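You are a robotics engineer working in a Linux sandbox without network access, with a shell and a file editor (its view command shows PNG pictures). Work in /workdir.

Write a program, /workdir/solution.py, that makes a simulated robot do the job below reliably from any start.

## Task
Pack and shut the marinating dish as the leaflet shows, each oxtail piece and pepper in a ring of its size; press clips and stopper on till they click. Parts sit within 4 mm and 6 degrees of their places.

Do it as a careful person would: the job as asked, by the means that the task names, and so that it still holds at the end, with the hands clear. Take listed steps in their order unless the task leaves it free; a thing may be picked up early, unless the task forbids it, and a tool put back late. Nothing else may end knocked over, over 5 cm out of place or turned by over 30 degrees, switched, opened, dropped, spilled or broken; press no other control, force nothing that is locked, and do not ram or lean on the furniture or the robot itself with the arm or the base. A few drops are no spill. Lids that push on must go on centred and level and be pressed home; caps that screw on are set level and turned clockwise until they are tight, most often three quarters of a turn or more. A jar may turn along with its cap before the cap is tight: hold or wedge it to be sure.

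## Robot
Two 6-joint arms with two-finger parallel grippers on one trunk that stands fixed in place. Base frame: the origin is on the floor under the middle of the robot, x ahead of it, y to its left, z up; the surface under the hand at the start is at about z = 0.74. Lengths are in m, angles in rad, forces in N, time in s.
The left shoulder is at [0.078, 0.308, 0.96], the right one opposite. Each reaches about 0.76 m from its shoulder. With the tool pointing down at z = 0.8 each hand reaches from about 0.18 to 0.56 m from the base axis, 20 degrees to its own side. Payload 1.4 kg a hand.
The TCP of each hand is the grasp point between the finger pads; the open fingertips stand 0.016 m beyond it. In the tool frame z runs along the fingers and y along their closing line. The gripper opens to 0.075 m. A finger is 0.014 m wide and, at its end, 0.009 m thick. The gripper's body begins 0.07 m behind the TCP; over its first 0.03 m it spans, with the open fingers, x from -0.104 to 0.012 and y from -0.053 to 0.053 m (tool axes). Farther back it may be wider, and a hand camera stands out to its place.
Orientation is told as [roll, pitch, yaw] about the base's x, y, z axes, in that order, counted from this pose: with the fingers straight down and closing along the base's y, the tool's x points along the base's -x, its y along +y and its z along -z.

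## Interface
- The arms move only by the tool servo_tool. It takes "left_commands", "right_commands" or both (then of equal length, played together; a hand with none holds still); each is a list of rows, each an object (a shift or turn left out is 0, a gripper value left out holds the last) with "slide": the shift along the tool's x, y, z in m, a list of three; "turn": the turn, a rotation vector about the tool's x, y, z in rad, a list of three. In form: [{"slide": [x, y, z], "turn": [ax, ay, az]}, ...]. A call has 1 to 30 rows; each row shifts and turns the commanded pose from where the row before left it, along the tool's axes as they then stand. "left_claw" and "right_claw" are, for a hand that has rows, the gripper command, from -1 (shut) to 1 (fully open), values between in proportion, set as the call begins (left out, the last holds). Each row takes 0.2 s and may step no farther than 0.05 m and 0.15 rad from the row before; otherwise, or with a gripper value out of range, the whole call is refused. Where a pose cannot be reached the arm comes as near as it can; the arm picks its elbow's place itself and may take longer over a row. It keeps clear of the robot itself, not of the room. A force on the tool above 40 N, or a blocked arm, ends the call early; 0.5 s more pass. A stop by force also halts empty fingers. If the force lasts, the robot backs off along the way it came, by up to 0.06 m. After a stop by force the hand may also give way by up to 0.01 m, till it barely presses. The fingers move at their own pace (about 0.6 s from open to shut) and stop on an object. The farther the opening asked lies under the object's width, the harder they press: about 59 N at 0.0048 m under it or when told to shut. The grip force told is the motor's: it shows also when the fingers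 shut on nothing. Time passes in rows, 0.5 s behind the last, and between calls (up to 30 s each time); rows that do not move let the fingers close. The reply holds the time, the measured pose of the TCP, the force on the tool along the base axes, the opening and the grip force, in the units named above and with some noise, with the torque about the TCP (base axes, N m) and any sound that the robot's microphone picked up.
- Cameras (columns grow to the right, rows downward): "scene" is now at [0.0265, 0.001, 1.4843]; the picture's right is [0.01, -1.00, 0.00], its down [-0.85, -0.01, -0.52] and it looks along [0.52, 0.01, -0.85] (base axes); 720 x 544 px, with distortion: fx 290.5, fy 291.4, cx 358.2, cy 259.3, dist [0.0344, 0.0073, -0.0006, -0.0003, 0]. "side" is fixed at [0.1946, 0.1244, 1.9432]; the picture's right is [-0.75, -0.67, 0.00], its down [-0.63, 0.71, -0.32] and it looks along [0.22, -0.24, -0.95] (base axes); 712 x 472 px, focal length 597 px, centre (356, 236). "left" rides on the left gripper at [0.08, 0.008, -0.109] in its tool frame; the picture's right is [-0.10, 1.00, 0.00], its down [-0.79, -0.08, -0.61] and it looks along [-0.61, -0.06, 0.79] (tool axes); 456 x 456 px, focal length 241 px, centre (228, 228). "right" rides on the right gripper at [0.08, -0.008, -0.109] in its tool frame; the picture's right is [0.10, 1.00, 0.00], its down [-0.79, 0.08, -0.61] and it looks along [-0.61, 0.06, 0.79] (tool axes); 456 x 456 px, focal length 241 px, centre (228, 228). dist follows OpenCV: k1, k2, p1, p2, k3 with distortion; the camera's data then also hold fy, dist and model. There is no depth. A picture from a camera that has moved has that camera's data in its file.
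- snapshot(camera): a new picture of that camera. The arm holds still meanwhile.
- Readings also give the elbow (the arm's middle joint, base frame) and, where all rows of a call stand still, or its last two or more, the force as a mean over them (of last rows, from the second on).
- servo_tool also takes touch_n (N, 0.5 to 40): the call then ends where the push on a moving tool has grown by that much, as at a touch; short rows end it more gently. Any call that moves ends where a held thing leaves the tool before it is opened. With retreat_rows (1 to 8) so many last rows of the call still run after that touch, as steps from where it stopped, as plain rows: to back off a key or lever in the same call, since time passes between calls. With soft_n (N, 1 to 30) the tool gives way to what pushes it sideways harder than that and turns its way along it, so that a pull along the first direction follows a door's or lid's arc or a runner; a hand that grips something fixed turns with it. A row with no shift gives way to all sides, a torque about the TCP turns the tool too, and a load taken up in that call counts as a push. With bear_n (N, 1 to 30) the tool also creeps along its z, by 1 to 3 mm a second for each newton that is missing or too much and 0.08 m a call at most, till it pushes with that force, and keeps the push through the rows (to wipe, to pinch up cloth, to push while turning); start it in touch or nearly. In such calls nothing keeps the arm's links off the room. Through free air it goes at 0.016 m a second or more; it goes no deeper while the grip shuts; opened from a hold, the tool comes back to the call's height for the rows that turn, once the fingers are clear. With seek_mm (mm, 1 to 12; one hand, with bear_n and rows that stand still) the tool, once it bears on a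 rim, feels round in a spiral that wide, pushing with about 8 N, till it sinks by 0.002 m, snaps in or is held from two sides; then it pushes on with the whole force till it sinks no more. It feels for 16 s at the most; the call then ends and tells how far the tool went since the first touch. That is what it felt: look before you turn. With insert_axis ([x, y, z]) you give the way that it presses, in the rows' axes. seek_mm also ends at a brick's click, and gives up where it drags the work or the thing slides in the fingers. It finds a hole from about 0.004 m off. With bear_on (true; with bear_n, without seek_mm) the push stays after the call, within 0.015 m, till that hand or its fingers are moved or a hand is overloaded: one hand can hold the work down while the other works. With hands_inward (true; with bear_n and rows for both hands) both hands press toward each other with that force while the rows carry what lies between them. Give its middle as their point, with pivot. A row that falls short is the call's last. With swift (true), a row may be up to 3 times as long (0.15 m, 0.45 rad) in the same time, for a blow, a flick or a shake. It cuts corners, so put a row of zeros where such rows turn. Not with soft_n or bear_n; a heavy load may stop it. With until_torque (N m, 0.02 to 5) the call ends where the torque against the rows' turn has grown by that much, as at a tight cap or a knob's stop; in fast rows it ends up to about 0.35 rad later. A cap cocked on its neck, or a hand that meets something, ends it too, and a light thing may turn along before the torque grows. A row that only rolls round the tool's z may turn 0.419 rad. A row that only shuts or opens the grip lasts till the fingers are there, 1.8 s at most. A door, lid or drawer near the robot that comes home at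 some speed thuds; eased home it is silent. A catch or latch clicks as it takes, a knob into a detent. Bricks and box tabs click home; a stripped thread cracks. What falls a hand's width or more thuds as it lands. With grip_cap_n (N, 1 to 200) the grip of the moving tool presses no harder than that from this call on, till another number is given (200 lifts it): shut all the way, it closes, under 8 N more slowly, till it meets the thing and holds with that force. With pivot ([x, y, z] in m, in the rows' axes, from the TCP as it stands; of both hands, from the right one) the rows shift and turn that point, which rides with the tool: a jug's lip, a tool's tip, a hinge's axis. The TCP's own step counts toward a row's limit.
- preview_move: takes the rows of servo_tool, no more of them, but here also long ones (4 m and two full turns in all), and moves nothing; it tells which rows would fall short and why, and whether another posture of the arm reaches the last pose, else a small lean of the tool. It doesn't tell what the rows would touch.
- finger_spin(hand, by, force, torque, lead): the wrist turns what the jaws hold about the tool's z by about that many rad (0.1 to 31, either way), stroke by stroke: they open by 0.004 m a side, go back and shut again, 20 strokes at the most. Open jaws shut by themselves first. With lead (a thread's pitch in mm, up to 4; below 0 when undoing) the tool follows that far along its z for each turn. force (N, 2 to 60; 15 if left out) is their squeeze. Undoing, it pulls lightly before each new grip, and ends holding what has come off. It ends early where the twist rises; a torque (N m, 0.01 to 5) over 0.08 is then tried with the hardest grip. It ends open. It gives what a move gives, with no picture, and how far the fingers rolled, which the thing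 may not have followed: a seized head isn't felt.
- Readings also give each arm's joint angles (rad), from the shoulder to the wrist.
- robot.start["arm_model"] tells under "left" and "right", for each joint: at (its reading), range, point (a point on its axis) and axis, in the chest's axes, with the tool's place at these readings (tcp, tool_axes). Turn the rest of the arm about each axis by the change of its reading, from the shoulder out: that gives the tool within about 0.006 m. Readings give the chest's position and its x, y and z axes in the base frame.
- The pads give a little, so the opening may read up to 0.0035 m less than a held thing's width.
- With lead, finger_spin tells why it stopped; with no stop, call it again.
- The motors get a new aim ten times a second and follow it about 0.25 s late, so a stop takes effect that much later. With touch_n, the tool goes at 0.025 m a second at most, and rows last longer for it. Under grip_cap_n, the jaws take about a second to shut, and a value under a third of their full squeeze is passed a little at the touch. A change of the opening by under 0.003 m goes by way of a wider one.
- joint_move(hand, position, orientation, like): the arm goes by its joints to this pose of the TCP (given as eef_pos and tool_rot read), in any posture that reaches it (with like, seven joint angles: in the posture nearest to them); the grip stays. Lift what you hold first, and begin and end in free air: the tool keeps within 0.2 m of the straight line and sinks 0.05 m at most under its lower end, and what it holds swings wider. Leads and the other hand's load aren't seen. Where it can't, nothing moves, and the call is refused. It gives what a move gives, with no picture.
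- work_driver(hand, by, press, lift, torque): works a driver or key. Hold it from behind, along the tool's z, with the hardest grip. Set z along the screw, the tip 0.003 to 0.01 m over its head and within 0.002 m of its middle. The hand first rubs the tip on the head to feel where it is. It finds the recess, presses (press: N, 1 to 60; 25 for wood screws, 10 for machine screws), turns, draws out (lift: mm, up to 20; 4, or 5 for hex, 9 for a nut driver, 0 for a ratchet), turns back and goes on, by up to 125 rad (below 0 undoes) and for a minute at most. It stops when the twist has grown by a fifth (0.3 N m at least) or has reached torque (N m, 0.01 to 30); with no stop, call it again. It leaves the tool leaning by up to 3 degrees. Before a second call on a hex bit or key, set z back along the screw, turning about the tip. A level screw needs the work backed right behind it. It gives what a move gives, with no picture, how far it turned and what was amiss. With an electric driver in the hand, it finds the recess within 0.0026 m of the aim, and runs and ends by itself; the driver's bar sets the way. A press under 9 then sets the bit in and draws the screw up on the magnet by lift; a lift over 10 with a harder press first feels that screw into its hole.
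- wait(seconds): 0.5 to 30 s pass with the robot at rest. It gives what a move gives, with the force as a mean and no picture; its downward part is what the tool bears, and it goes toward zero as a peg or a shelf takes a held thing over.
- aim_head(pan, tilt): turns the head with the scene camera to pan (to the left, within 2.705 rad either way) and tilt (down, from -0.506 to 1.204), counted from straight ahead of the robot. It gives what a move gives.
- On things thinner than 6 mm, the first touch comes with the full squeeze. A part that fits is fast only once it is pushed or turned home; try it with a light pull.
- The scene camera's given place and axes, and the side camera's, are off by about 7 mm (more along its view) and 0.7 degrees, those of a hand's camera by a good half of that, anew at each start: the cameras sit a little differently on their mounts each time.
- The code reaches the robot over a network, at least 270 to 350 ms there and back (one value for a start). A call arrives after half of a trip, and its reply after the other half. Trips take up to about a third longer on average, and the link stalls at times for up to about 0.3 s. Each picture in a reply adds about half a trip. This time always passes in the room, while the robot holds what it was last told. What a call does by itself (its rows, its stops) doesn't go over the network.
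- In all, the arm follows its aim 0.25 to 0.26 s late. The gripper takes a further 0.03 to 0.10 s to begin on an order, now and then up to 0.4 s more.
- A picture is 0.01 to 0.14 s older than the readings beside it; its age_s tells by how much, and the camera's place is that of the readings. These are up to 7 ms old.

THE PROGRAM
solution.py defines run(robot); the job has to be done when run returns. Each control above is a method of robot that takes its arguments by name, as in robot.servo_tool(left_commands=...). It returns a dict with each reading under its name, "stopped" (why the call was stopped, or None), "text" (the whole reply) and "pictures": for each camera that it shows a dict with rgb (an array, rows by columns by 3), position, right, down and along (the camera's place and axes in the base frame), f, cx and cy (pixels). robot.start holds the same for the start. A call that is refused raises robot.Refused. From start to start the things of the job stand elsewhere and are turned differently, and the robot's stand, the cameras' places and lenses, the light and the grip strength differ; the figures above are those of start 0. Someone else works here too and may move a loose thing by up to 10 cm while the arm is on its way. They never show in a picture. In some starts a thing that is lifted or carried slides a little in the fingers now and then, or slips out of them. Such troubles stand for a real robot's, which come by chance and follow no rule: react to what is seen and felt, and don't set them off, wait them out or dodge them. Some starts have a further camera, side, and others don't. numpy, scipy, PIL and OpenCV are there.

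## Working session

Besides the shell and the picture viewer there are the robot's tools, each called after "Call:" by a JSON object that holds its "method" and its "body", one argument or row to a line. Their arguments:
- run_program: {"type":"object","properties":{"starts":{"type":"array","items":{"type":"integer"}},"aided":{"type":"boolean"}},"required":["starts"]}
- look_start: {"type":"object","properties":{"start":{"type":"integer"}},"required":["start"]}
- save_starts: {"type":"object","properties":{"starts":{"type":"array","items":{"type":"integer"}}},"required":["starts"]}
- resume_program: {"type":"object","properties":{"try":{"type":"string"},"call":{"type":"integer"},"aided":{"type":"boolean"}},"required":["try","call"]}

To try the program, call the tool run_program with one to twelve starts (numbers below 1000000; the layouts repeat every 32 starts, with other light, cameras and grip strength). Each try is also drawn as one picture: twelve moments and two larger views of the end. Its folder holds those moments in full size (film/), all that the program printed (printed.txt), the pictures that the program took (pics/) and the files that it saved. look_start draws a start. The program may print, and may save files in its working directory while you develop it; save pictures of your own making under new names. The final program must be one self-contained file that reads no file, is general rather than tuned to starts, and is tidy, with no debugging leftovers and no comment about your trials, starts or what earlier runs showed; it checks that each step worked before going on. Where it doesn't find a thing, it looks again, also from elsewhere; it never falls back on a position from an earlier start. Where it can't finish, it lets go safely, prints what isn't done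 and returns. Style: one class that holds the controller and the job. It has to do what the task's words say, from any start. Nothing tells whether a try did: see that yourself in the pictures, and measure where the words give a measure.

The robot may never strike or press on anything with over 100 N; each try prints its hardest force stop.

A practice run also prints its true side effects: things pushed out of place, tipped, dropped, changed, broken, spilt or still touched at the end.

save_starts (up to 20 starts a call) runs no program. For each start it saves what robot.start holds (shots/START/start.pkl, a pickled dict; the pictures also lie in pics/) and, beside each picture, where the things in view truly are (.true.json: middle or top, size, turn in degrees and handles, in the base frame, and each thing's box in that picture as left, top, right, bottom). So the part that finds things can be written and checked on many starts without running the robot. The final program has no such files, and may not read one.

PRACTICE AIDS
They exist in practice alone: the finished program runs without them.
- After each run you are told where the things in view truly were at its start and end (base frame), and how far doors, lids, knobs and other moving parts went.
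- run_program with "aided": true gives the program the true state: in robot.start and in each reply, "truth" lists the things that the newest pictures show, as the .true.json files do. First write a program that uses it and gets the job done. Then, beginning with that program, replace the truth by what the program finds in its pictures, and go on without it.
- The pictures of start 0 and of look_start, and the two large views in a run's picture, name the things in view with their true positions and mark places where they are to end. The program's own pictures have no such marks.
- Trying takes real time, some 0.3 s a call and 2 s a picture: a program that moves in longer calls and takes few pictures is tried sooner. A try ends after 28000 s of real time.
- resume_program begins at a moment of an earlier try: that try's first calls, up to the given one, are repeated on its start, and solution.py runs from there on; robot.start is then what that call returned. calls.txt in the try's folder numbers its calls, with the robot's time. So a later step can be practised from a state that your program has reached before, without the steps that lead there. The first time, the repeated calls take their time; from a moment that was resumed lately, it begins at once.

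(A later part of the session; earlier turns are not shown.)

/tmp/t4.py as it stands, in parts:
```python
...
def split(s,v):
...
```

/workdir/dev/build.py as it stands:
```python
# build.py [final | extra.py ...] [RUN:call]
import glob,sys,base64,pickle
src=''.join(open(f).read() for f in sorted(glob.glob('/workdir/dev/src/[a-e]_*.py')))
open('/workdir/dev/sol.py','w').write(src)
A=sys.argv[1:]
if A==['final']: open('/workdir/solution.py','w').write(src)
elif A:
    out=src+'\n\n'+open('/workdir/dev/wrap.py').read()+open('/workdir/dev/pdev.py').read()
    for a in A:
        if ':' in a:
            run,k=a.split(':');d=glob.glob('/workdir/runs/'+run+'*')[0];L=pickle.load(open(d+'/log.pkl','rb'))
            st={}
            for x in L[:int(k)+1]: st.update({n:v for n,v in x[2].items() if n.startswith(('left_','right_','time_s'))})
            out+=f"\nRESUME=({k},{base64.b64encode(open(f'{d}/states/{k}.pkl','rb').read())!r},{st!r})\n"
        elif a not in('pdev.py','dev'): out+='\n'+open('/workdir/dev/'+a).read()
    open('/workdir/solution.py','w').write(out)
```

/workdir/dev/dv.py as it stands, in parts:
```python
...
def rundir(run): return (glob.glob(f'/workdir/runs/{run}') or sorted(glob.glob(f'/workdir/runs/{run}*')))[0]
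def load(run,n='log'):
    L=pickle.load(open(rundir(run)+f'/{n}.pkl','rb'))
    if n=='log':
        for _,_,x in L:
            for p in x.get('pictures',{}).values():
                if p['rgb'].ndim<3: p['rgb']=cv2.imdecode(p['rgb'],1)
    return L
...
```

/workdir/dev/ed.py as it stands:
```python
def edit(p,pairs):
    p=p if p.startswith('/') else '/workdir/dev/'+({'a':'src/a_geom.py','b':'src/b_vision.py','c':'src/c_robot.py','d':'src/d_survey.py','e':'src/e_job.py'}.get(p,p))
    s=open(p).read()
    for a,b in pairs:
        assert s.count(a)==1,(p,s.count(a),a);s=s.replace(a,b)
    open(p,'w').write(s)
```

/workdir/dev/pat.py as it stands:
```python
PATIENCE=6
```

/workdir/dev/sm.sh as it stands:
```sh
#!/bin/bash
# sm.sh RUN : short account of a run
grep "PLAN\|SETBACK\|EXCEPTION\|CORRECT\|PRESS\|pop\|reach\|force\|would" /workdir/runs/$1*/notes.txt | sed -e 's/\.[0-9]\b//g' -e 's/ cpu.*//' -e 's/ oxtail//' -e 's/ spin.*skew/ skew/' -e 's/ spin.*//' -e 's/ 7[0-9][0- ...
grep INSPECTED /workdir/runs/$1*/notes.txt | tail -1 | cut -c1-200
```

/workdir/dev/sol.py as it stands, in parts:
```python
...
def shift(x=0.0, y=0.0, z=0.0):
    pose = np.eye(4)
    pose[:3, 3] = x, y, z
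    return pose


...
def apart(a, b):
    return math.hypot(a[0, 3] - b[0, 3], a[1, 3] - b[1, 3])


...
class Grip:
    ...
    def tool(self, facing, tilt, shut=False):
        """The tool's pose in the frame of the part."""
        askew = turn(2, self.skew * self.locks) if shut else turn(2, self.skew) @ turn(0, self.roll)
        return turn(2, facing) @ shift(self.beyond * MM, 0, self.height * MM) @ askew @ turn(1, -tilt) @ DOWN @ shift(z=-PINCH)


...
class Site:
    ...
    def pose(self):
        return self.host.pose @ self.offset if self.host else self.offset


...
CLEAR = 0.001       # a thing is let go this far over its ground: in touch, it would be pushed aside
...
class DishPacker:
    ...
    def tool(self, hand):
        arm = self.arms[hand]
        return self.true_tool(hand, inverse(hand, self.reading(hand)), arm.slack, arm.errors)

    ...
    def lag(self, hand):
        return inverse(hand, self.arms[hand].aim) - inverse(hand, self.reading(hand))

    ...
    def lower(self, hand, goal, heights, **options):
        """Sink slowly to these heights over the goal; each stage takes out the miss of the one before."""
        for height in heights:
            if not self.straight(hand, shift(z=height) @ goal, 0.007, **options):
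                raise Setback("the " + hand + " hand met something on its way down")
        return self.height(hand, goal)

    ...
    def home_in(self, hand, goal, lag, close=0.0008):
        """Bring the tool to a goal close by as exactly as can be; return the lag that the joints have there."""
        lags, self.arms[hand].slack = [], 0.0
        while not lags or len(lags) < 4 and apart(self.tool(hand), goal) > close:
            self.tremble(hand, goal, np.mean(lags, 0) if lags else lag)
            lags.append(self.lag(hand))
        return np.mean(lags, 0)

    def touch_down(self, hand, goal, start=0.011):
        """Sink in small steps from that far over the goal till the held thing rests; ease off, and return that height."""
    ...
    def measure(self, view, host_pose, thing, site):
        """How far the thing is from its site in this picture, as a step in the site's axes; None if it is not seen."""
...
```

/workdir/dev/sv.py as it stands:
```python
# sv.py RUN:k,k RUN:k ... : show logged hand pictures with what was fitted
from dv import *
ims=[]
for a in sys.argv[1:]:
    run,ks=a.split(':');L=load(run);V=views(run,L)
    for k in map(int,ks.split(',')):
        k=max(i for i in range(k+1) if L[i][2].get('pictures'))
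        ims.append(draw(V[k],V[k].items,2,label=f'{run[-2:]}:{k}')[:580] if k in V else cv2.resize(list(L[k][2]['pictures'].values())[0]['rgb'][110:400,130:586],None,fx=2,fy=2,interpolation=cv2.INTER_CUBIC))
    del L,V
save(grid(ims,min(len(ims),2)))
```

```bash
cd /workdir/dev; cat > /tmp/x.py <<'E'
from ed import edit
edit('e',[('''            self.home_in(hand, shift(*miss, floor + CLEAR - self.tool(hand)[2, 3]) @ self.tool(hand), self.lag(hand))
''','''            goal = shift(*miss, floor - self.tool(hand)[2, 3]) @ self.tool(hand)
            if height > 0.0025:     # it may rest on the ring's wall, and would drag the rack along
                sunk = self.touch_down(hand, goal, 0.005)
                floor, height = floor + sunk, height + sunk
            else:
                self.home_in(hand, shift(z=CLEAR) @ goal, self.lag(hand))
'''),
('''            if thing.tries and self.measure(view, host_pose, thing, thing.seat) is not None and apart(known, thing.pose) < 0.002:
''','''            seen = thing.tries and self.measure(view, host_pose, thing, thing.seat) is not None
            if seen and apart(known, thing.pose) < 0.002 and apart(thing.pose, thing.seat.pose()) < 0.003:
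'''),
('''self.lower(hand, goal, (0.024,)) > 0.033''','''self.lower(hand, goal, (0.026, 0.021)) > 0.033''')])
E
PYTHONPATH=.:$PYTHONPATH python /tmp/x.py; python build.py pat.py
```

```text
(no output)
```

Call:
{"method": "run_program", "body": {
  "starts": [89,90,91,92,93,94],
  "aided": true
}}

```text
start 89: the program ran to its end; ended at 1523 s after 599 calls; force stops 0; side effects: none; picture: runs/038_start89/film.png
truly, at the start (base frame, m): marinating dish middle [0.355, -0.2, 0.77], turned -90.0 degrees; marinating rack middle [0.577, 0.116, 0.761], turned -167.0 degrees; large curried oxtail piece middle [0.344, 0.166, 0.761], turned -67.0 degrees; large curried oxtail piece middle [0.349, 0.283, 0.757], turned 177.0 degrees; large curried oxtail piece middle [0.285, 0.013, 0.761], turned 67.0 degrees; large curried oxtail piece middle [0.242, 0.291, 0.757], turned -81.0 degrees; small curried oxtail piece middle [0.229, -0.113, 0.757], turned -14.0 degrees; small curried oxtail piece middle [0.352, 0.016, 0.761], turned 0.0 degrees; scotch bonnet pepper middle [0.546, -0.023, 0.756], turned 170.0 degrees; scotch bonnet pepper middle [0.494, -0.094, 0.756], turned 66.0 degrees; marinating lid middle [0.394, -0.532, 0.757], turned 159.0 degrees; lid clip middle [0.527, -0.265, 0.751], turned 17.0 degrees; lid clip middle [0.507, -0.163, 0.751], turned 106.0 degrees; lid clip middle [0.56, -0.325, 0.751], turned 177.0 degrees; lid clip middle [0.517, -0.204, 0.751], turned 75.0 degrees; vent stopper middle [0.545, -0.106, 0.752], turned 83.0 degrees
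truly, at the end (base frame, m): marinating dish middle [0.383, -0.214, 0.77], turned -90.0 degrees; marinating rack middle [0.383, -0.215, 0.767], turned 89.0 degrees; large curried oxtail piece middle [0.345, -0.291, 0.77], turned 139.0 degrees; large curried oxtail piece middle [0.345, -0.137, 0.77], turned 78.0 degrees; large curried oxtail piece middle [0.42, -0.29, 0.77], turned 19.0 degrees; large curried oxtail piece middle [0.422, -0.14, 0.77], turned 34.0 degrees; small curried oxtail piece middle [0.339, -0.214, 0.77], turned -73.0 degrees; small curried oxtail piece middle [0.429, -0.216, 0.77], turned 47.0 degrees; scotch bonnet pepper middle [0.383, -0.251, 0.769], turned -13.0 degrees; scotch bonnet pepper middle [0.385, -0.178, 0.769], turned 72.0 degrees; marinating lid middle [0.383, -0.214, 0.81], turned 90.0 degrees; lid clip middle [0.421, -0.076, 0.799], turned 90.0 degrees; lid clip middle [0.344, -0.353, 0.799], turned -90.0 degrees; lid clip middle [0.345, -0.075, 0.799], turned -91.0 degrees; lid clip middle [0.42, -0.354, 0.799], turned -90.0 degrees; vent stopper middle [0.383, -0.214, 0.828], turned 109.0 degrees
The dish is packed and shut.

start 90: the program ran to its end; ended at 715 s after 262 calls; force stops 0; side effects: none; picture: runs/038_start90/film.png
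truly, at the start (base frame, m): marinating dish middle [0.355, -0.15, 0.77], turned -90.0 degrees; marinating rack middle [0.544, 0.26, 0.761], turned -32.0 degrees; large curried oxtail piece middle [0.338, 0.265, 0.761], turned -71.0 degrees; large curried oxtail piece middle [0.338, 0.19, 0.761], turned -4.0 degrees; large curried oxtail piece middle [0.269, 0.116, 0.761], turned 63.0 degrees; large curried oxtail piece middle [0.271, 0.266, 0.761], turned 130.0 degrees; small curried oxtail piece middle [0.266, 0.192, 0.761], turned -71.0 degrees; small curried oxtail piece middle [0.337, 0.114, 0.761], turned -4.0 degrees; scotch bonnet pepper middle [0.545, 0.035, 0.756], turned 148.0 degrees; scotch bonnet pepper middle [0.484, -0.159, 0.756], turned 107.0 degrees; marinating lid middle [0.395, -0.522, 0.757], turned -50.0 degrees; lid clip middle [0.559, -0.133, 0.751], turned -157.0 degrees; lid clip middle [0.482, -0.239, 0.751], turned 2.0 degrees; lid clip middle [0.242, -0.158, 0.751], turned -26.0 degrees; lid clip middle [0.55, -0.279, 0.751], turned -139.0 degrees; vent stopper middle [0.506, -0.08, 0.752], turned -59.0 degrees
truly, at the end (base frame, m): marinating dish middle [0.359, -0.154, 0.77], turned -91.0 degrees; marinating rack middle [0.357, -0.151, 0.767], turned -91.0 degrees; large curried oxtail piece middle [0.338, 0.265, 0.761], turned -71.0 degrees; large curried oxtail piece middle [0.338, 0.19, 0.761], turned -4.0 degrees; large curried oxtail piece middle [0.269, 0.116, 0.761], turned 63.0 degrees; large curried oxtail piece middle [0.271, 0.266, 0.761], turned 130.0 degrees; small curried oxtail piece middle [0.266, 0.192, 0.761], turned -71.0 degrees; small curried oxtail piece middle [0.337, 0.114, 0.761], turned -4.0 degrees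; scotch bonnet pepper middle [0.326, -0.076, 0.769], turned -30.0 degrees; scotch bonnet pepper middle [0.357, -0.185, 0.769], turned -131.0 degrees; marinating lid middle [0.395, -0.522, 0.757], turned -50.0 degrees; lid clip middle [0.559, -0.133, 0.751], turned -157.0 degrees; lid clip middle [0.482, -0.239, 0.751], turned 2.0 degrees; lid clip middle [0.242, -0.158, 0.751], turned -26.0 degrees; lid clip middle [0.55, -0.279, 0.751], turned -139.0 degrees; vent stopper middle [0.506, -0.08, 0.752], turned -59.0 degrees
Setback: the fingers have not got the rack
Setback: the pepper does not go down
Setback: the left hand was stopped on its way
Setback: the fingers have not got the pepper
Setback: the fingers have not got the pepper
Setback: the fingers have not got the pepper
Setback: the fingers have not got the pepper
Not done: 1 x pepper, 2 x small oxtail, 4 x large oxtail, 1 x lid, 4 x clip, 1 x stopper

start 91: the program ran to its end; ended at 1397 s after 535 calls; force stops 0; side effects: none; picture: runs/038_start91/film.png
truly, at the start (base frame, m): marinating dish middle [0.405, -0.2, 0.77], turned -90.0 degrees; marinating rack middle [0.599, 0.122, 0.761], turned -90.0 degrees; large curried oxtail piece middle [0.343, 0.17, 0.761], turned 113.0 degrees; large curried oxtail piece middle [0.39, 0.092, 0.761], turned -7.0 degrees; large curried oxtail piece middle [0.318, 0.022, 0.761], turned 60.0 degrees; large curried oxtail piece middle [0.397, 0.285, 0.757], turned 81.0 degrees; small curried oxtail piece middle [0.319, 0.099, 0.761], turned -74.0 degrees; small curried oxtail piece middle [0.385, 0.017, 0.761], turned -7.0 degrees; scotch bonnet pepper middle [0.484, 0.012, 0.756], turned -169.0 degrees; scotch bonnet pepper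 middle [0.594, -0.308, 0.756], turned 68.0 degrees; marinating lid middle [0.457, -0.469, 0.757], turned 6.0 degrees; lid clip middle [0.533, -0.187, 0.751], turned -59.0 degrees; lid clip middle [0.607, -0.115, 0.751], turned 139.0 degrees; lid clip middle [0.275, -0.152, 0.751], turned -169.0 degrees; lid clip middle [0.531, -0.246, 0.751], turned -72.0 degrees; vent stopper middle [0.542, -0.104, 0.752], turned 12.0 degrees
truly, at the end (base frame, m): marinating dish middle [0.405, -0.2, 0.77], turned -90.0 degrees; marinating rack middle [0.404, -0.199, 0.767], turned -90.0 degrees; large curried oxtail piece middle [0.366, -0.277, 0.77], turned -147.0 degrees; large curried oxtail piece middle [0.442, -0.124, 0.77], turned -161.0 degrees; large curried oxtail piece middle [0.443, -0.277, 0.77], turned 48.0 degrees; large curried oxtail piece middle [0.367, -0.124, 0.77], turned -102.0 degrees; small curried oxtail piece middle [0.359, -0.198, 0.77], turned -61.0 degrees; small curried oxtail piece middle [0.448, -0.2, 0.77], turned 29.0 degrees; scotch bonnet pepper middle [0.406, -0.237, 0.769], turned -12.0 degrees; scotch bonnet pepper middle [0.403, -0.162, 0.769], turned 68.0 degrees; marinating lid middle [0.405, -0.2, 0.81], turned 90.0 degrees; lid clip middle [0.442, -0.339, 0.799], turned -90.0 degrees; lid clip middle [0.443, -0.061, 0.799], turned -90.0 degrees; lid clip middle [0.367, -0.061, 0.799], turned -90.0 degrees; lid clip middle [0.366, -0.339, 0.799], turned -90.0 degrees; vent stopper middle [0.405, -0.2, 0.828], turned 40.0 degrees
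The dish is packed and shut.

start 92: the program ran to its end; ended at 1639 s after 635 calls; force stops 0; side effects: none; picture: runs/038_start92/film.png
truly, at the start (base frame, m): marinating dish middle [0.411, -0.235, 0.77], turned -87.0 degrees; marinating rack middle [0.638, 0.158, 0.761], turned 147.0 degrees; large curried oxtail piece middle [0.31, 0.295, 0.757], turned 163.0 degrees; large curried oxtail piece middle [0.391, 0.063, 0.761], turned -2.0 degrees; large curried oxtail piece middle [0.326, -0.013, 0.761], turned 65.0 degrees; large curried oxtail piece middle [0.433, 0.257, 0.757], turned -146.0 degrees; small curried oxtail piece middle [0.32, 0.063, 0.761], turned -69.0 degrees; small curried oxtail piece middle [0.393, -0.012, 0.761], turned -2.0 degrees; scotch bonnet pepper middle [0.53, -0.04, 0.756], turned -85.0 degrees; scotch bonnet pepper middle [0.601, -0.195, 0.756], turned 52.0 degrees; marinating lid middle [0.45, -0.567, 0.757], turned -19.0 degrees; lid clip middle [0.608, -0.12, 0.751], turned 85.0 degrees; lid clip middle [0.601, -0.345, 0.751], turned 127.0 degrees; lid clip middle [0.535, -0.386, 0.751], turned 174.0 degrees; lid clip middle [0.561, -0.295, 0.751], turned -113.0 degrees; vent stopper middle [0.533, -0.217, 0.752], turned -166.0 degrees
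truly, at the end (base frame, m): marinating dish middle [0.412, -0.234, 0.77], turned -87.0 degrees; marinating rack middle [0.413, -0.235, 0.767], turned -87.0 degrees; large curried oxtail piece middle [0.447, -0.158, 0.77], turned -178.0 degrees; large curried oxtail piece middle [0.377, -0.313, 0.77], turned -127.0 degrees; large curried oxtail piece middle [0.37, -0.161, 0.77], turned -98.0 degrees; large curried oxtail piece middle [0.454, -0.308, 0.77], turned -158.0 degrees; small curried oxtail piece middle [0.458, -0.233, 0.77], turned -58.0 degrees; small curried oxtail piece middle [0.368, -0.236, 0.77], turned 48.0 degrees; scotch bonnet pepper middle [0.411, -0.199, 0.769], turned 50.0 degrees; scotch bonnet pepper middle [0.414, -0.271, 0.769], turned -105.0 degrees; marinating lid middle [0.412, -0.234, 0.81], turned 93.0 degrees; lid clip middle [0.443, -0.094, 0.799], turned -87.0 degrees; lid clip middle [0.457, -0.371, 0.799], turned -87.0 degrees; lid clip middle [0.367, -0.097, 0.799], turned -87.0 degrees; lid clip middle [0.381, -0.375, 0.799], turned 93.0 degrees; vent stopper middle [0.412, -0.234, 0.828], turned 154.0 degrees
The dish is packed and shut.

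start 93: the program ran to its end; ended at 1562 s after 596 calls; force stops 0; side effects: none; picture: runs/038_start93/film.png
truly, at the start (base frame, m): marinating dish middle [0.353, -0.088, 0.77], turned -89.0 degrees; marinating rack middle [0.569, 0.312, 0.761], turned 169.0 degrees; large curried oxtail piece middle [0.329, 0.386, 0.757], turned 111.0 degrees; large curried oxtail piece middle [0.438, 0.114, 0.757], turned 173.0 degrees; large curried oxtail piece middle [0.59, 0.161, 0.757], turned 2.0 degrees; large curried oxtail piece middle [0.223, 0.393, 0.757], turned -19.0 degrees; small curried oxtail piece middle [0.282, 0.201, 0.761], turned -70.0 degrees; small curried oxtail piece middle [0.354, 0.124, 0.761], turned -3.0 degrees; scotch bonnet pepper middle [0.558, -0.003, 0.756], turned 62.0 degrees; scotch bonnet pepper middle [0.483, -0.059, 0.756], turned -96.0 degrees; marinating lid middle [0.404, -0.466, 0.757], turned -138.0 degrees; lid clip middle [0.487, -0.146, 0.751], turned 113.0 degrees; lid clip middle [0.49, 0.014, 0.751], turned 41.0 degrees; lid clip middle [0.468, -0.197, 0.751], turned -158.0 degrees; lid clip middle [0.549, -0.219, 0.751], turned 38.0 degrees; vent stopper middle [0.561, -0.127, 0.752], turned 29.0 degrees
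truly, at the end (base frame, m): marinating dish middle [0.353, -0.088, 0.77], turned -89.0 degrees; marinating rack middle [0.353, -0.088, 0.767], turned 91.0 degrees; large curried oxtail piece middle [0.315, -0.167, 0.77], turned 154.0 degrees; large curried oxtail piece middle [0.392, -0.163, 0.77], turned 49.0 degrees; large curried oxtail piece middle [0.315, -0.013, 0.77], turned -116.0 degrees; large curried oxtail piece middle [0.39, -0.01, 0.77], turned 157.0 degrees; small curried oxtail piece middle [0.311, -0.089, 0.77], turned -97.0 degrees; small curried oxtail piece middle [0.398, -0.087, 0.77], turned 73.0 degrees; scotch bonnet pepper middle [0.353, -0.051, 0.769], turned 159.0 degrees; scotch bonnet pepper middle [0.355, -0.123, 0.769], turned 40.0 degrees; marinating lid middle [0.353, -0.088, 0.81], turned -89.0 degrees; lid clip middle [0.394, -0.227, 0.799], turned 91.0 degrees; lid clip middle [0.389, 0.051, 0.799], turned -89.0 degrees; lid clip middle [0.318, -0.228, 0.799], turned 91.0 degrees; lid clip middle [0.313, 0.05, 0.799], turned 91.0 degrees; vent stopper middle [0.353, -0.088, 0.828], turned 13.0 degrees
The dish is packed and shut.

start 94: the program ran to its end; ended at 1796 s after 661 calls; force stops 0; side effects: ma small0 on the floor; picture: runs/038_start94/film.png
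truly, at the start (base frame, m): marinating dish middle [0.285, -0.165, 0.77], turned -75.0 degrees; marinating rack middle [0.541, 0.232, 0.761], turned 82.0 degrees; large curried oxtail piece middle [0.19, 0.326, 0.757], turned -12.0 degrees; large curried oxtail piece middle [0.304, 0.15, 0.761], turned -3.0 degrees; large curried oxtail piece middle [0.236, 0.075, 0.761], turned 64.0 degrees; large curried oxtail piece middle [0.377, 0.328, 0.757], turned -137.0 degrees; small curried oxtail piece middle [0.232, 0.151, 0.761], turned -70.0 degrees; small curried oxtail piece middle [0.304, 0.074, 0.761], turned -3.0 degrees; scotch bonnet pepper middle [0.416, 0.082, 0.756], turned -74.0 degrees; scotch bonnet pepper middle [0.488, 0.064, 0.756], turned -43.0 degrees; marinating lid middle [0.351, -0.527, 0.757], turned 129.0 degrees; lid clip middle [0.44, -0.258, 0.751], turned 164.0 degrees; lid clip middle [0.467, -0.12, 0.751], turned -119.0 degrees; lid clip middle [0.493, -0.181, 0.751], turned 49.0 degrees; lid clip middle [0.506, -0.313, 0.751], turned 93.0 degrees; vent stopper middle [0.453, -0.028, 0.752], turned 77.0 degrees
truly, at the end (base frame, m): marinating dish middle [0.287, -0.164, 0.77], turned -75.0 degrees; marinating rack middle [0.287, -0.165, 0.767], turned 105.0 degrees; large curried oxtail piece middle [0.19, 0.326, 0.757], turned -12.0 degrees; large curried oxtail piece middle [0.304, 0.15, 0.761], turned -3.0 degrees; large curried oxtail piece middle [0.236, 0.075, 0.761], turned 64.0 degrees; large curried oxtail piece middle [0.377, 0.328, 0.757], turned -137.0 degrees; small curried oxtail piece middle [-0.203, -0.75, 0.022], turned -13.0 degrees; small curried oxtail piece middle [0.329, -0.154, 0.77], turned 62.0 degrees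; scotch bonnet pepper middle [0.298, -0.199, 0.769], turned 101.0 degrees; scotch bonnet pepper middle [0.277, -0.131, 0.769], turned -11.0 degrees; marinating lid middle [0.351, -0.527, 0.757], turned 129.0 degrees; lid clip middle [0.44, -0.258, 0.751], turned 164.0 degrees; lid clip middle [0.467, -0.12, 0.751], turned -119.0 degrees; lid clip middle [0.493, -0.181, 0.751], turned 49.0 degrees; lid clip middle [0.506, -0.313, 0.751], turned 93.0 degrees; vent stopper middle [0.453, -0.028, 0.752], turned 77.0 degrees
Setback: the rack was moved while the left hand looked at it
Setback: the small oxtail has slipped out
Setback: the small oxtail has slipped out
Setback: the small oxtail is not where it was seen
Setback: the small oxtail is not where it was seen
Setback: a small oxtail is not to be seen
Not done: 1 x small oxtail, 4 x large oxtail, 1 x lid, 4 x clip, 1 x stopper
```

```bash
cd /workdir; dev/sm.sh 038_start90; echo; dev/sm.sh 038_start94
```

```text
20 rack [550 260] left seat [362 -151] cost 2 w10 face 180 tilt 16
27 rack [565 279] left seat [362 -154] cost 2 w10 face 180 tilt 23
35 SETBACK the fingers have not got the rack
39 rack [643 232] left seat [362 -155] cost 3 w10 face 180 tilt 23
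85  CORRECT rack TRUE[1 -2 0 0] tilt 0 EST[1 -1 0]
116 pepper [551 34] left seat [362 -120] cost 4 w31 face 30 tilt 0
119 pepper [491 -160] right seat [362 -192] cost 1 w31 face 165 tilt 0
154 pepper [560 22] left REST [468 284] cost 4 w31 face 150 tilt 23
156 pepper [552 34] left seat [362 -118] cost 5 w31 face 30 tilt 0
214 SETBACK the pepper does not go down
216   !!   left hand out of reach, approached as far as the arm can: row 2 (row 2: joint 4 at its end (1 is at the shoulder); shor
216 SETBACK the left hand was stopped on its way
217   !!  stopped in row 9 (left hand): the force on the tool changed by as much as was asked; the commanded pose now lies on the 
223 pepper [327 -81] right seat [365 -121] cost 1 w31 face 315 tilt 0
229 SETBACK the fingers have not got the pepper
232 pepper [329 -75] right seat [365 -121] cost 2 w31 face 285 tilt 0
238 SETBACK the fingers have not got the pepper
242 pepper [330 -73] right seat [365 -121] cost 3 w31 face 345 tilt 0
248 SETBACK the fingers have not got the pepper
251 pepper [326 -81] right seat [365 -121] cost 2 w31 face 75 tilt 0
258 SETBACK the fingers have not got the pepper
223 607s  INSPECTED True est [2.8 2.5 0.1] rack[-3.0 -2.1 0.0] sc51.1/54.7 sc2.1/5.2

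22 SETBACK the rack was moved while the left hand looked at it
41 rack [593 261] left REST [272 -143 800] cost 2 w24 face 270 tilt 23
65 rack [265 -142 800] right seat [273 -171] cost 0 w10 face 0 tilt 0
83 rack [308 -87] right seat [273 -171] cost 0 w10 face 180 tilt 0
122 pepper [481 62] left seat [269 -137] cost 3 w31 face 45 tilt 8
155 pepper [407 80] right seat [288 -204] cost 2 w31 face 330 tilt 0
180 small [297 70] right seat [322 -158] cost 3 w43 face 225 tilt 8
216 SETBACK the small has slipped out
222 small [223 146] right seat [239 -180] cost 3 w43 face 150 tilt 8
245 SETBACK the small has slipped out
288 small [333 -155] right seat [323 -158] cost 45 w43 face 195 tilt 48
293 SETBACK the small is not where it was seen
331 small [333 -155] right seat [323 -158] cost 36 w43 face 210 tilt 42
336 SETBACK the small is not where it was seen
374 small [333 -155] right seat [323 -158] cost 29 w43 face 210 tilt 36
399  CORRECT small TRUE[-0 2 0 -3] tilt 0 EST[0 2 0]
454 small [183 323] left REST [388 12] cost 6 w43 face 285 tilt -22
495 small [368 328] left REST [388 12] cost 5 w43 face 165 tilt 0
534 SETBACK a small is not to be seen
574 small [183 323] left REST [388 12] cost 6 w43 face 285 tilt -22
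613 small [293 146] right seat [234 -181] cost 5 w43 face 90 tilt 8
655 small [226 69] right seat [234 -181] cost 6 w43 face 180 tilt 8
415 1105s  INSPECTED True est [-0.0 -0.3 179.7] rack[1.0 -0.3 0.0] sm0.6/1.5 sc1.9/1.7 sc1.0/1.9
```

```bash
cd /workdir; sed -n '/^154 .*PLAN/,/^232 .*PLAN/p' runs/038_start90/notes.txt | grep -v "survey\|home" | cut -c1-200 | head -70
```

```text
154 413s PLAN pepper [560.9 22.4 740.0] left REST [468.0 284.0 740.0] cost 4.7 w31 face 150 tilt 23 spin 210   cpu 2.9
156 423s    locate pepper  sup 0.78 c0.75 seen 0.98 h0 moved [7.5 -12.8 0.1 -0.0 -0.0 -0.0] err[7.5 -0.4 0.1 36.4]
156 423s  take False gap 46.8
156 423s PLAN pepper [552.5 34.6 740.0] left seat [362.6 -118.8 753.0] cost 5.2 w31 face 30 tilt 0 spin 285   cpu 0.1
158 429s    locate pepper NONE sup 0.41 c0.31 seen 0.98 h0 moved [-10.9 15.2 0.2 -0.0 0.0 -0.0] err[19.5 -14.8 0.2 36.4]
160 432s    locate pepper  sup 0.76 c0.71 seen 0.98 h0 moved [-5.1 1.1 0.1 -0.0 0.0 -0.0] err[12.6 -1.1 0.1 36.4]
161 435s   lower [36.0] at [3.4 -7.5 30.6] F[-5.4 2.9 -0.6] M[-1.0 -1.3] lag[-9.0 9.9 -5.1]
163 439s   lower [13.0 0.0] at [-3.8 3.1 -1.4] F[0.0 -0.5 0.2] M[0.1 0.2] lag[0.1 3.2 -3.1]
164 442s  take True gap 27.9
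168 453s    hold sup 0.70 c0.67 seen 0.56 h0 gap 27.9 moved [0.1 0.9 5.2 -0.0 0.0 0.0] err[3.4 -3.9 8.9 41.9]
168 453s    locate rack  sup 0.87 c0.51 seen 0.64 h33 moved [0.4 0.9 2.9 0.2 0.4 0.2] err[6.4 -3.6 2.9 0.6]
168 453s   aim: tool off [-0.6 29.2 -87.8 0.0 0.0 -0.0] world [-13.3 15.5 90.3] TRUE[-6.3 18.0 84.0 -40.8] tilt 7 EST[-8.7 18.5 92.9]
170 460s   lower [52.0 17.0] at [-10.4 9.2 12.6] F[1.7 -1.2 0.1] M[0.3 0.1] lag[23.6 -17.1 -11.7]
171 460s    hold sup 0.61 c0.49 seen 0.53 h0 gap 27.9 moved [-0.5 0.6 2.0 0.0 -0.0 0.0] err[2.3 -4.6 12.5 41.9]
171 460s    locate rack  sup 0.82 c0.61 seen 0.49 h26 moved [-0.3 -1.0 3.6 0.2 0.4 0.0] err[7.4 -3.8 3.6 0.6]
171 460s   aim: tool off [1.6 17.7 -11.8 0.0 -0.0 0.0] world [-12.4 10.1 14.1] TRUE[-4.6 12.4 5.0 -40.8] tilt 9 EST[-9.3 13.0 17.5]
180 488s   touch 9 h 11.1 at [-0.5 0.1 11.5] F[-2.5 2.9 -0.7] M[-4.1 -2.8] lag[0.9 11.2 -14.9]
181 488s    hold sup 0.43 c0.41 seen 0.50 h0 gap 27.8 moved [-0.2 0.2 0.5 -0.0 0.0 0.0] err[2.4 -6.7 12.4 42.9]
181 488s    locate rack  sup 0.75 c0.61 seen 0.52 h29 moved [-4.6 -1.2 3.9 0.8 0.3 -1.5] err[6.7 -6.4 3.9 0.2]
181 488s   aim: tool off [-1.3 6.3 -11.1 0.0 0.0 -0.0] world [-2.5 4.5 11.7] TRUE[2.8 4.3 3.0 -40.8] tilt 12 EST[-1.3 5.0 15.4]
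181 488s   SIDESTEP [1.8 0.0 0.0]
191 520s   touch 10 h 11.2 at [-6.6 7.4 13.6] F[-1.7 0.9 -1.7] M[-3.4 -2.8] lag[2.6 9.3 -14.1]
192 520s    hold sup 0.42 c0.42 seen 0.51 h0 gap 27.9 moved [-0.0 0.1 0.1 -0.0 0.0 0.0] err[0.7 -6.7 13.2 44.0]
192 520s    locate rack  sup 0.78 c0.61 seen 0.52 h28 moved [0.9 1.1 4.0 0.8 0.4 0.0] err[5.5 -6.5 4.0 0.2]
192 520s   aim: tool off [-1.7 9.2 -12.3 0.0 -0.0 0.0] world [-4.1 6.6 13.4] TRUE[2.3 6.4 4.0 -41.8] tilt 16 EST[-2.3 7.4 17.2]
192 520s   SIDESTEP [1.8 0.0 0.0]
192 520s   SIDESTEP [1.8 0.0 0.0]
202 551s   touch 10 h 13.1 at [-7.5 8.2 11.7] F[-0.3 -0.3 0.6] M[-2.9 -2.5] lag[3.5 8.9 -13.6]
203 551s    hold sup 0.47 c0.45 seen 0.51 h0 gap 27.8 moved [-0.1 0.1 0.8 0.0 -0.0 0.0] err[1.0 -6.1 14.5 46.1]
203 551s    locate rack  sup 0.75 c0.61 seen 0.52 h27 moved [1.1 0.3 4.3 0.7 0.3 0.1] err[6.2 -5.5 4.3 0.4]
203 551s   aim: tool off [-2.7 9.0 -11.3 0.0 0.0 -0.0] world [-3.3 7.2 12.4] TRUE[3.5 7.2 2.0 -43.8] tilt 16 EST[-1.4 7.8 16.5]
203 551s   SIDESTEP [1.8 0.0 0.0]
203 551s   SIDESTEP [1.8 0.0 0.0]
213 582s   touch 10 h 13.0 at [-11.6 13.0 12.8] F[-4.9 5.4 -0.9] M[-2.5 -1.8] lag[13.3 -2.3 -16.1]
214 582s    hold sup 0.47 c0.44 seen 0.51 h0 gap 27.9 moved [-0.0 0.1 0.0 0.0 -0.0 0.0] err[0.3 -6.0 13.6 46.1]
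214 582s    locate rack  sup 0.77 c0.57 seen 0.51 h26 moved [0.2 0.8 3.4 0.5 0.2 -0.0] err[5.4 -5.2 3.4 0.3]
214 582s   aim: tool off [-4.3 16.3 -11.9 0.0 -0.0 0.0] world [-7.2 13.0 14.3] TRUE[1.1 14.0 4.0 -43.8] tilt 16 EST[-3.7 14.4 17.6]
214 582s SETBACK the pepper does not go down
216 587s   !!   left hand out of reach, approached as far as the arm can: row 2 (row 2: joint 4 at its end (1 is at the shoulder); short by 0.018 m and 0.0 rad)
216 587s SETBACK the left hand was stopped on its way
217 590s   !!  stopped in row 9 (left hand): the force on the tool changed by as much as was asked; the commanded pose now lies on the row's line, as far along as the tool got
223 607s    locate dish  sup 0.97 c0.90 seen 1.00 h0 moved [-1.9 -5.2 -1.0 0.1 0.1 0.4] err[7.5 -4.7 -1.0 0.3]
223 607s    locate rack  sup 0.81 c0.44 seen 0.87 h25 moved [2.8 2.5 0.4 -0.0 -0.2 0.1] err[7.1 -4.9 -0.6 0.4]
223 607s    locate rack  sup 0.81 c0.43 seen 0.88 h25 moved [-0.0 0.0 -0.5 0.0 -0.2 -0.0] err[7.0 -5.0 -0.5 0.4]
223 607s    locate pepper  sup 1.00 c0.94 seen 0.97 h0 moved [-2.1 0.5 -0.0 0.0 -0.0 -0.0] err[6.2 -4.5 -0.6 54.9]
223 607s  INSPECTED True est [2.8 2.5 0.1] rack[-3.0 -2.1 0.0] sc51.1/54.7 sc2.1/5.2
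223 607s PLAN pepper [327.1 -81.8 769.3] right seat [365.4 -121.1 753.0] cost 1.8 w31 face 315 tilt 0 spin 60   cpu 0.1
225 611s    locate pepper  sup 0.50 c0.55 seen 0.98 h0 moved [3.9 5.4 -0.3 -0.0 0.0 -0.0] err[-0.7 -3.6 16.0 46.2]
226 613s   lower [36.0] at [1.5 1.7 36.3] F[-0.7 0.1 0.4] M[0.0 0.1] lag[-4.7 1.2 -2.9]
228 618s   lower [13.0 0.0] at [1.2 -0.9 0.4] F[-0.5 -0.3 0.4] M[0.3 0.2] lag[-5.0 -1.1 -3.5]
229 622s SETBACK the fingers have not got the pepper
232 630s PLAN pepper [329.3 -75.6 769.3] right seat [365.4 -121.1 753.0] cost 2.2 w31 face 285 tilt 0 spin 90   cpu 0.1
```

```bash
cd /workdir; sed -n '/^180 .*PLAN/,/^248 /p' runs/038_start94/notes.txt | grep -v "survey" | cut -c1-200 | head -70
```

```text
180 498s PLAN small oxtail [297.9 70.8 744.0] right seat [322.3 -158.3 753.0] cost 3.9 w43 face 225 tilt 8 spin 225   cpu 0.7
182 504s    locate small oxtail  sup 0.66 c0.69 seen 0.98 h0 moved [0.4 1.8 -0.3 0.0 -0.0 -21.7] err[-10.4 -1.4 -0.3 -1.9]
182 504s    locate tray  sup 0.89 c0.89 seen 0.60 h0 moved [4.0 4.9 -0.2 -0.7 0.9 0.0] 
182 504s    locate large oxtail  sup 0.59 c0.68 seen 0.99 h0 moved [0.3 -0.1 -1.0 -0.0 -0.1 5.2] err[-7.8 -2.1 -1.0 -4.4]
182 504s    locate large oxtail NONE sup 0.42 c0.61 seen 0.99 h0 moved [-0.6 -0.5 -0.4 0.0 0.0 2.4] err[-12.4 -5.9 -0.4 -5.8]
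183 509s   lower [36.0] at [0.6 -3.5 32.3] F[1.3 0.3 -0.6] M[0.2 -0.1] lag[-4.3 -0.0 2.0]
185 513s   lower [13.0 0.0] at [0.1 2.0 1.6] F[0.5 -0.5 0.3] M[-0.1 0.1] lag[-4.7 -2.6 -3.4]
187 516s    hold sup 0.48 c0.50 seen 0.70 h0 gap 36.5 moved [-0.6 3.5 -0.7 -0.0 0.0 9.5] err[-12.7 -0.3 -1.1 7.6]
187 516s  take True gap 36.5
190 522s    hold sup 0.48 c0.50 seen 0.70 h0 gap 36.5 moved [-0.5 0.3 0.1 0.0 -0.0 3.7] err[-13.8 -5.5 3.5 11.0]
190 522s    locate rack  sup 0.83 c0.52 seen 0.57 h35 moved [0.4 -0.5 -1.2 -0.1 -1.1 -0.3] err[-6.2 -5.2 -1.2 0.3]
190 522s   aim: tool off [-10.3 -0.2 -68.0 -0.0 -0.0 -0.0] world [1.3 0.5 68.7] TRUE[-5.3 -7.1 64.0 2.6] tilt 0 EST[-0.5 -1.3 67.5]
192 528s   lower [52.0 17.0] at [0.8 -0.2 17.4] F[-0.4 -0.1 0.7] M[-0.3 -0.4] lag[-2.8 -0.3 -0.1]
193 528s    hold sup 0.49 c0.50 seen 0.71 h0 gap 36.5 moved [-0.2 0.2 0.0 0.0 -0.0 2.5] err[-13.2 -6.3 4.3 13.6]
193 528s    locate rack  sup 0.79 c0.51 seen 0.53 h35 moved [-0.5 -0.5 -1.1 -0.1 -1.2 0.0] err[-6.7 -4.9 -1.1 0.3]
193 528s   aim: tool off [-3.4 -1.1 -17.1 -0.0 -0.0 0.0] world [1.4 -0.7 17.4] TRUE[-4.6 -6.4 12.0 2.6] tilt 0 EST[-1.3 -0.6 16.3]
195 535s    home 2 at [0.1 0.7 0.1] F[0.7 -0.3 -0.7] M[0.1 -0.3] lag[-1.7 -0.1 1.9]
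198 544s    home 1 at [-0.2 0.2 0.1] F[-0.5 0.5 -1.5] M[-0.3 0.2] lag[-1.5 -0.0 1.9]
198 544s   touch 5 h 7.6 at [-0.2 0.2 8.7] F[-0.5 0.5 -1.5] M[-0.3 0.2] lag[-1.5 -0.0 1.9]
199 544s    hold sup 0.61 c0.59 seen 0.67 h0 gap 36.3 moved [0.9 -1.3 1.4 0.0 -0.0 -5.1] err[-14.3 -6.0 8.7 8.5]
199 544s    locate rack  sup 0.81 c0.54 seen 0.51 h34 moved [-0.0 0.8 -1.1 -0.0 -1.3 0.1] err[-7.0 -5.6 -1.1 0.4]
199 544s   aim: tool off [-0.2 1.6 -9.9 -0.0 0.0 -0.0] world [-1.5 1.3 9.8] TRUE[-2.5 -5.6 0.0 2.6] tilt 9 EST[2.1 0.0 8.7]
200 548s    home 1 at [-0.5 0.2 0.3] F[-0.5 -0.1 -1.2] M[0.0 0.0] lag[-0.6 -0.2 1.9]
202 554s    home 1 at [0.4 -0.6 -0.7] F[-0.1 -0.7 -0.6] M[0.0 0.2] lag[-1.0 0.4 2.6]
202 554s   touch 3 h 8.8 at [0.4 -0.6 9.1] F[-0.1 -0.7 -0.6] M[0.0 0.2] lag[-1.0 0.4 2.6]
203 554s    hold sup 0.59 c0.59 seen 0.67 h0 gap 36.3 moved [0.3 -0.1 0.2 0.0 -0.0 -1.7] err[-14.7 -6.6 10.2 6.9]
203 554s    locate rack  sup 0.81 c0.56 seen 0.50 h34 moved [0.5 0.4 -1.0 -0.0 -1.3 -0.1] err[-6.4 -6.0 -1.0 0.3]
203 554s   aim: tool off [-0.9 0.3 -9.2 -0.0 -0.0 -0.0] world [-0.4 0.3 9.3] TRUE[-4.6 -6.4 -2.0 2.6] tilt 11 EST[0.6 0.0 8.2]
204 558s    home 1 at [1.0 0.6 -0.2] F[0.0 0.2 0.0] M[-0.1 0.1] lag[-1.7 -0.5 2.7]
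207 567s    home 2 at [-0.1 -0.7 -0.6] F[2.1 0.4 -0.1] M[0.1 0.3] lag[-1.1 1.1 2.5]
207 567s   touch 4 h 9.9 at [-0.1 -0.7 10.3] F[2.1 0.4 -0.1] M[0.1 0.3] lag[-1.1 1.1 2.5]
208 567s    hold sup 0.60 c0.58 seen 0.68 h0 gap 36.3 moved [-0.3 0.2 0.5 0.0 -0.0 0.9] err[-16.2 -6.9 11.7 8.9]
208 567s    locate rack  sup 0.79 c0.53 seen 0.52 h34 moved [-0.1 0.3 -1.0 -0.0 -1.3 0.0] err[-6.2 -5.8 -1.0 0.3]
208 567s   aim: tool off [-0.9 -1.3 -10.7 0.0 0.0 -0.0] world [-0.1 -1.3 10.7] TRUE[-6.8 -7.1 -2.0 1.6] tilt 13 EST[-0.7 0.9 9.7]
208 567s   SIDESTEP [-1.7 -0.5 0.0]
208 567s   SIDESTEP [-1.6 0.9 0.0]
209 571s    home 1 at [0.2 0.4 0.4] F[-1.7 -0.7 -0.1] M[0.4 -0.2] lag[-1.4 0.7 2.1]
210 574s   !!  stopped in row 10 (right hand): the held thing left the tool; the commanded pose is now the measured one
215 589s    home 4 at [-10.7 -4.4 -0.2] F[-5.1 -0.1 1.7] M[0.3 -0.2] lag[31.4 13.0 3.4]
215 589s   touch 7 h 7.0 at [-10.7 -4.4 7.8] F[-5.1 -0.1 1.7] M[0.3 -0.2] lag[31.4 13.0 3.4]
216 589s SETBACK the small oxtail has slipped out
222 605s    locate dish  sup 0.90 c0.83 seen 1.00 h0 moved [-0.0 -0.3 -1.7 0.2 0.5 0.2] err[-5.7 -5.7 -1.7 0.6]
222 605s    locate rack  sup 0.69 c0.33 seen 0.79 h17 moved [-0.3 2.8 -0.0 0.3 0.2 -0.0] err[-6.1 -5.6 -1.7 0.6]
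222 605s    locate rack  sup 0.69 c0.34 seen 0.79 h17 moved [-0.1 -0.1 -1.4 0.1 -0.4 0.0] err[-6.2 -5.6 -1.4 0.6]
222 605s    locate pepper  sup 0.93 c0.77 seen 0.97 h0 moved [0.5 -0.1 -0.0 0.0 -0.0 -0.0] err[-5.6 -4.9 -1.2 78.4]
222 605s    locate pepper  sup 1.00 c0.89 seen 0.97 h0 moved [1.2 0.6 -0.1 0.0 0.0 -0.0] err[-6.5 -5.5 -1.7 57.1]
222 605s  INSPECTED True est [0.3 -2.8 180.0] rack[-0.2 3.2 0.0] sm8.5/11.5 TILT12 sc0.7/3.8 sc1.9/2.4
222 605s PLAN small oxtail [223.1 146.2 744.0] right seat [239.4 -180.9 753.0] cost 3.8 w43 face 150 tilt 8 spin 300   cpu 0.4
224 611s    locate small oxtail  sup 0.60 c0.65 seen 0.98 h0 moved [0.0 -2.3 -0.2 -0.0 0.0 179.8] err[-12.9 -2.6 -0.2 6.6]
224 611s    locate tray NONE sup 0.28 c0.25 seen 0.88 h0 moved [-9.5 0.1 -1.3 0.1 0.3 0.5] 
224 611s    locate large oxtail  sup 0.60 c0.70 seen 0.99 h0 moved [3.5 -0.0 -0.4 -0.0 -0.1 0.6] err[-10.9 -0.3 -0.4 -3.8]
224 611s    locate large oxtail  sup 0.52 c0.61 seen 0.98 h0 moved [0.1 4.5 -0.2 0.0 0.0 1.8] err[-17.2 -4.2 -0.2 -6.4]
225 614s   lower [36.0] at [1.3 0.3 36.0] F[0.9 -0.6 -0.9] M[0.2 -0.1] lag[-5.7 -0.5 -2.7]
227 618s   lower [13.0 0.0] at [0.3 -0.9 -2.7] F[-1.2 -1.7 1.0] M[-0.1 -0.3] lag[-7.2 -1.0 -3.2]
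229 621s    hold sup 0.00 c0.00 seen 0.50 h0 gap 30.6 moved [-0.0 0.0 -0.0 -0.0 0.0 -0.0] err[-21.2 -4.2 -0.7 33.7]
229 621s  take True gap 30.6
232 628s    hold sup 0.53 c0.54 seen 0.52 h0 gap 30.6 moved [0.6 0.5 4.1 0.0 0.0 -6.2] err[-19.3 -7.4 10.2 27.6]
232 628s    locate rack  sup 0.73 c0.53 seen 0.65 h21 moved [-0.6 -1.0 -1.1 0.1 -0.9 -0.1] err[-7.3 -5.3 -1.1 0.5]
232 628s   aim: tool off [-13.4 -1.1 -72.2 -0.0 -0.0 0.0] world [2.4 -0.0 73.4] TRUE[11.3 -9.3 62.0 -33.6] tilt 2 EST[1.7 -1.7 72.2]
234 634s   lower [52.0 17.0] at [-0.6 0.8 17.2] F[0.1 0.3 0.6] M[-0.2 -0.4] lag[-3.9 -0.4 0.6]
235 634s    hold sup 0.32 c0.52 seen 0.51 h0 gap 30.6 moved [-0.0 0.0 0.0 -0.0 -0.0 0.0] err[-19.4 -9.1 10.0 27.6]
235 634s    locate rack  sup 0.60 c0.49 seen 0.64 h14 moved [0.1 -0.4 -0.8 0.2 -1.1 0.0] err[-7.7 -5.5 -0.8 0.5]
235 634s   aim: tool off [-2.7 1.5 -16.7 -0.0 -0.0 -0.0] world [-0.3 1.4 16.9] TRUE[11.4 -5.1 6.0 -33.6] tilt 2 EST[0.9 1.3 16.0]
239 647s    home 4 at [-5.1 -2.3 1.0] F[-3.4 -2.0 9.6] M[1.1 -1.5] lag[11.9 5.3 -2.0]
244 662s    home 4 at [-4.5 -2.3 -0.4] F[-3.8 -1.2 7.4] M[0.8 -1.3] lag[21.9 10.1 1.2]
244 662s   touch 9 h 11.8 at [-4.5 -2.3 12.4] F[-3.8 -1.2 7.4] M[0.8 -1.3] lag[21.9 10.1 1.2]
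245 662s SETBACK the small oxtail has slipped out
250 679s   !! thud, thud 
251 679s    locate dish  sup 0.97 c0.93 seen 0.61 h0 moved [-1.9 -0.2 -1.6 0.3 0.9 0.1] err[-7.5 -7.3 -1.6 0.6]
251 679s    locate rack  sup 0.85 c0.55 seen 0.73 h30 moved [-0.8 2.5 0.6 0.1 -0.4 -0.1] err[-7.3 -6.8 -1.0 0.5]
```

```bash
cd /workdir/dev; python build.py; cat > /tmp/x.py <<'E'
from dv import *
L=pickle.load(open(rundir('038_start90')+'/log.pkl','rb'))
for k in list(range(155,174))+[180,214,215,216]:
    n,a,r=L[k];print(k,n[:5],len(a.get('left_commands',[])),r['left_eef_pos'],r['left_tool_rot'],r['left_joint angles'],r['left_contact_force'],[l[:150] for l in r['text'].split('\n') if not l.startswith(('left','right','chest','time','head','stops'))][:2])
E
PYTHONPATH=.:$PYTHONPATH python /tmp/x.py; python sv.py 038_start94:182,187,190,224,229,235
```

```text
155 servo 30 [0.5505, 0.0134, 0.8278] [-0.016, -0.483, -0.467] [0.529, 1.025, 0.0, 0.93, 0.703, 1.583, 0.052] [0.5, 0.1, 1.2] []Traceback (most recent call last):
  File "/tmp/x.py", line 4, in <module>
    n,a,r=L[k];print(k,n[:5],len(a.get('left_commands',[])),r['left_eef_pos'],r['left_tool_rot'],r['left_joint angles'],r['left_contact_force'],[l[:150] for l in r['text'].split('\n') if not l.startswith(('left','right','chest','time','head','stops'))][:2])
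                                                            ~^^^^^^^^^^^^^^^^
KeyError: 'left_eef_pos'
```

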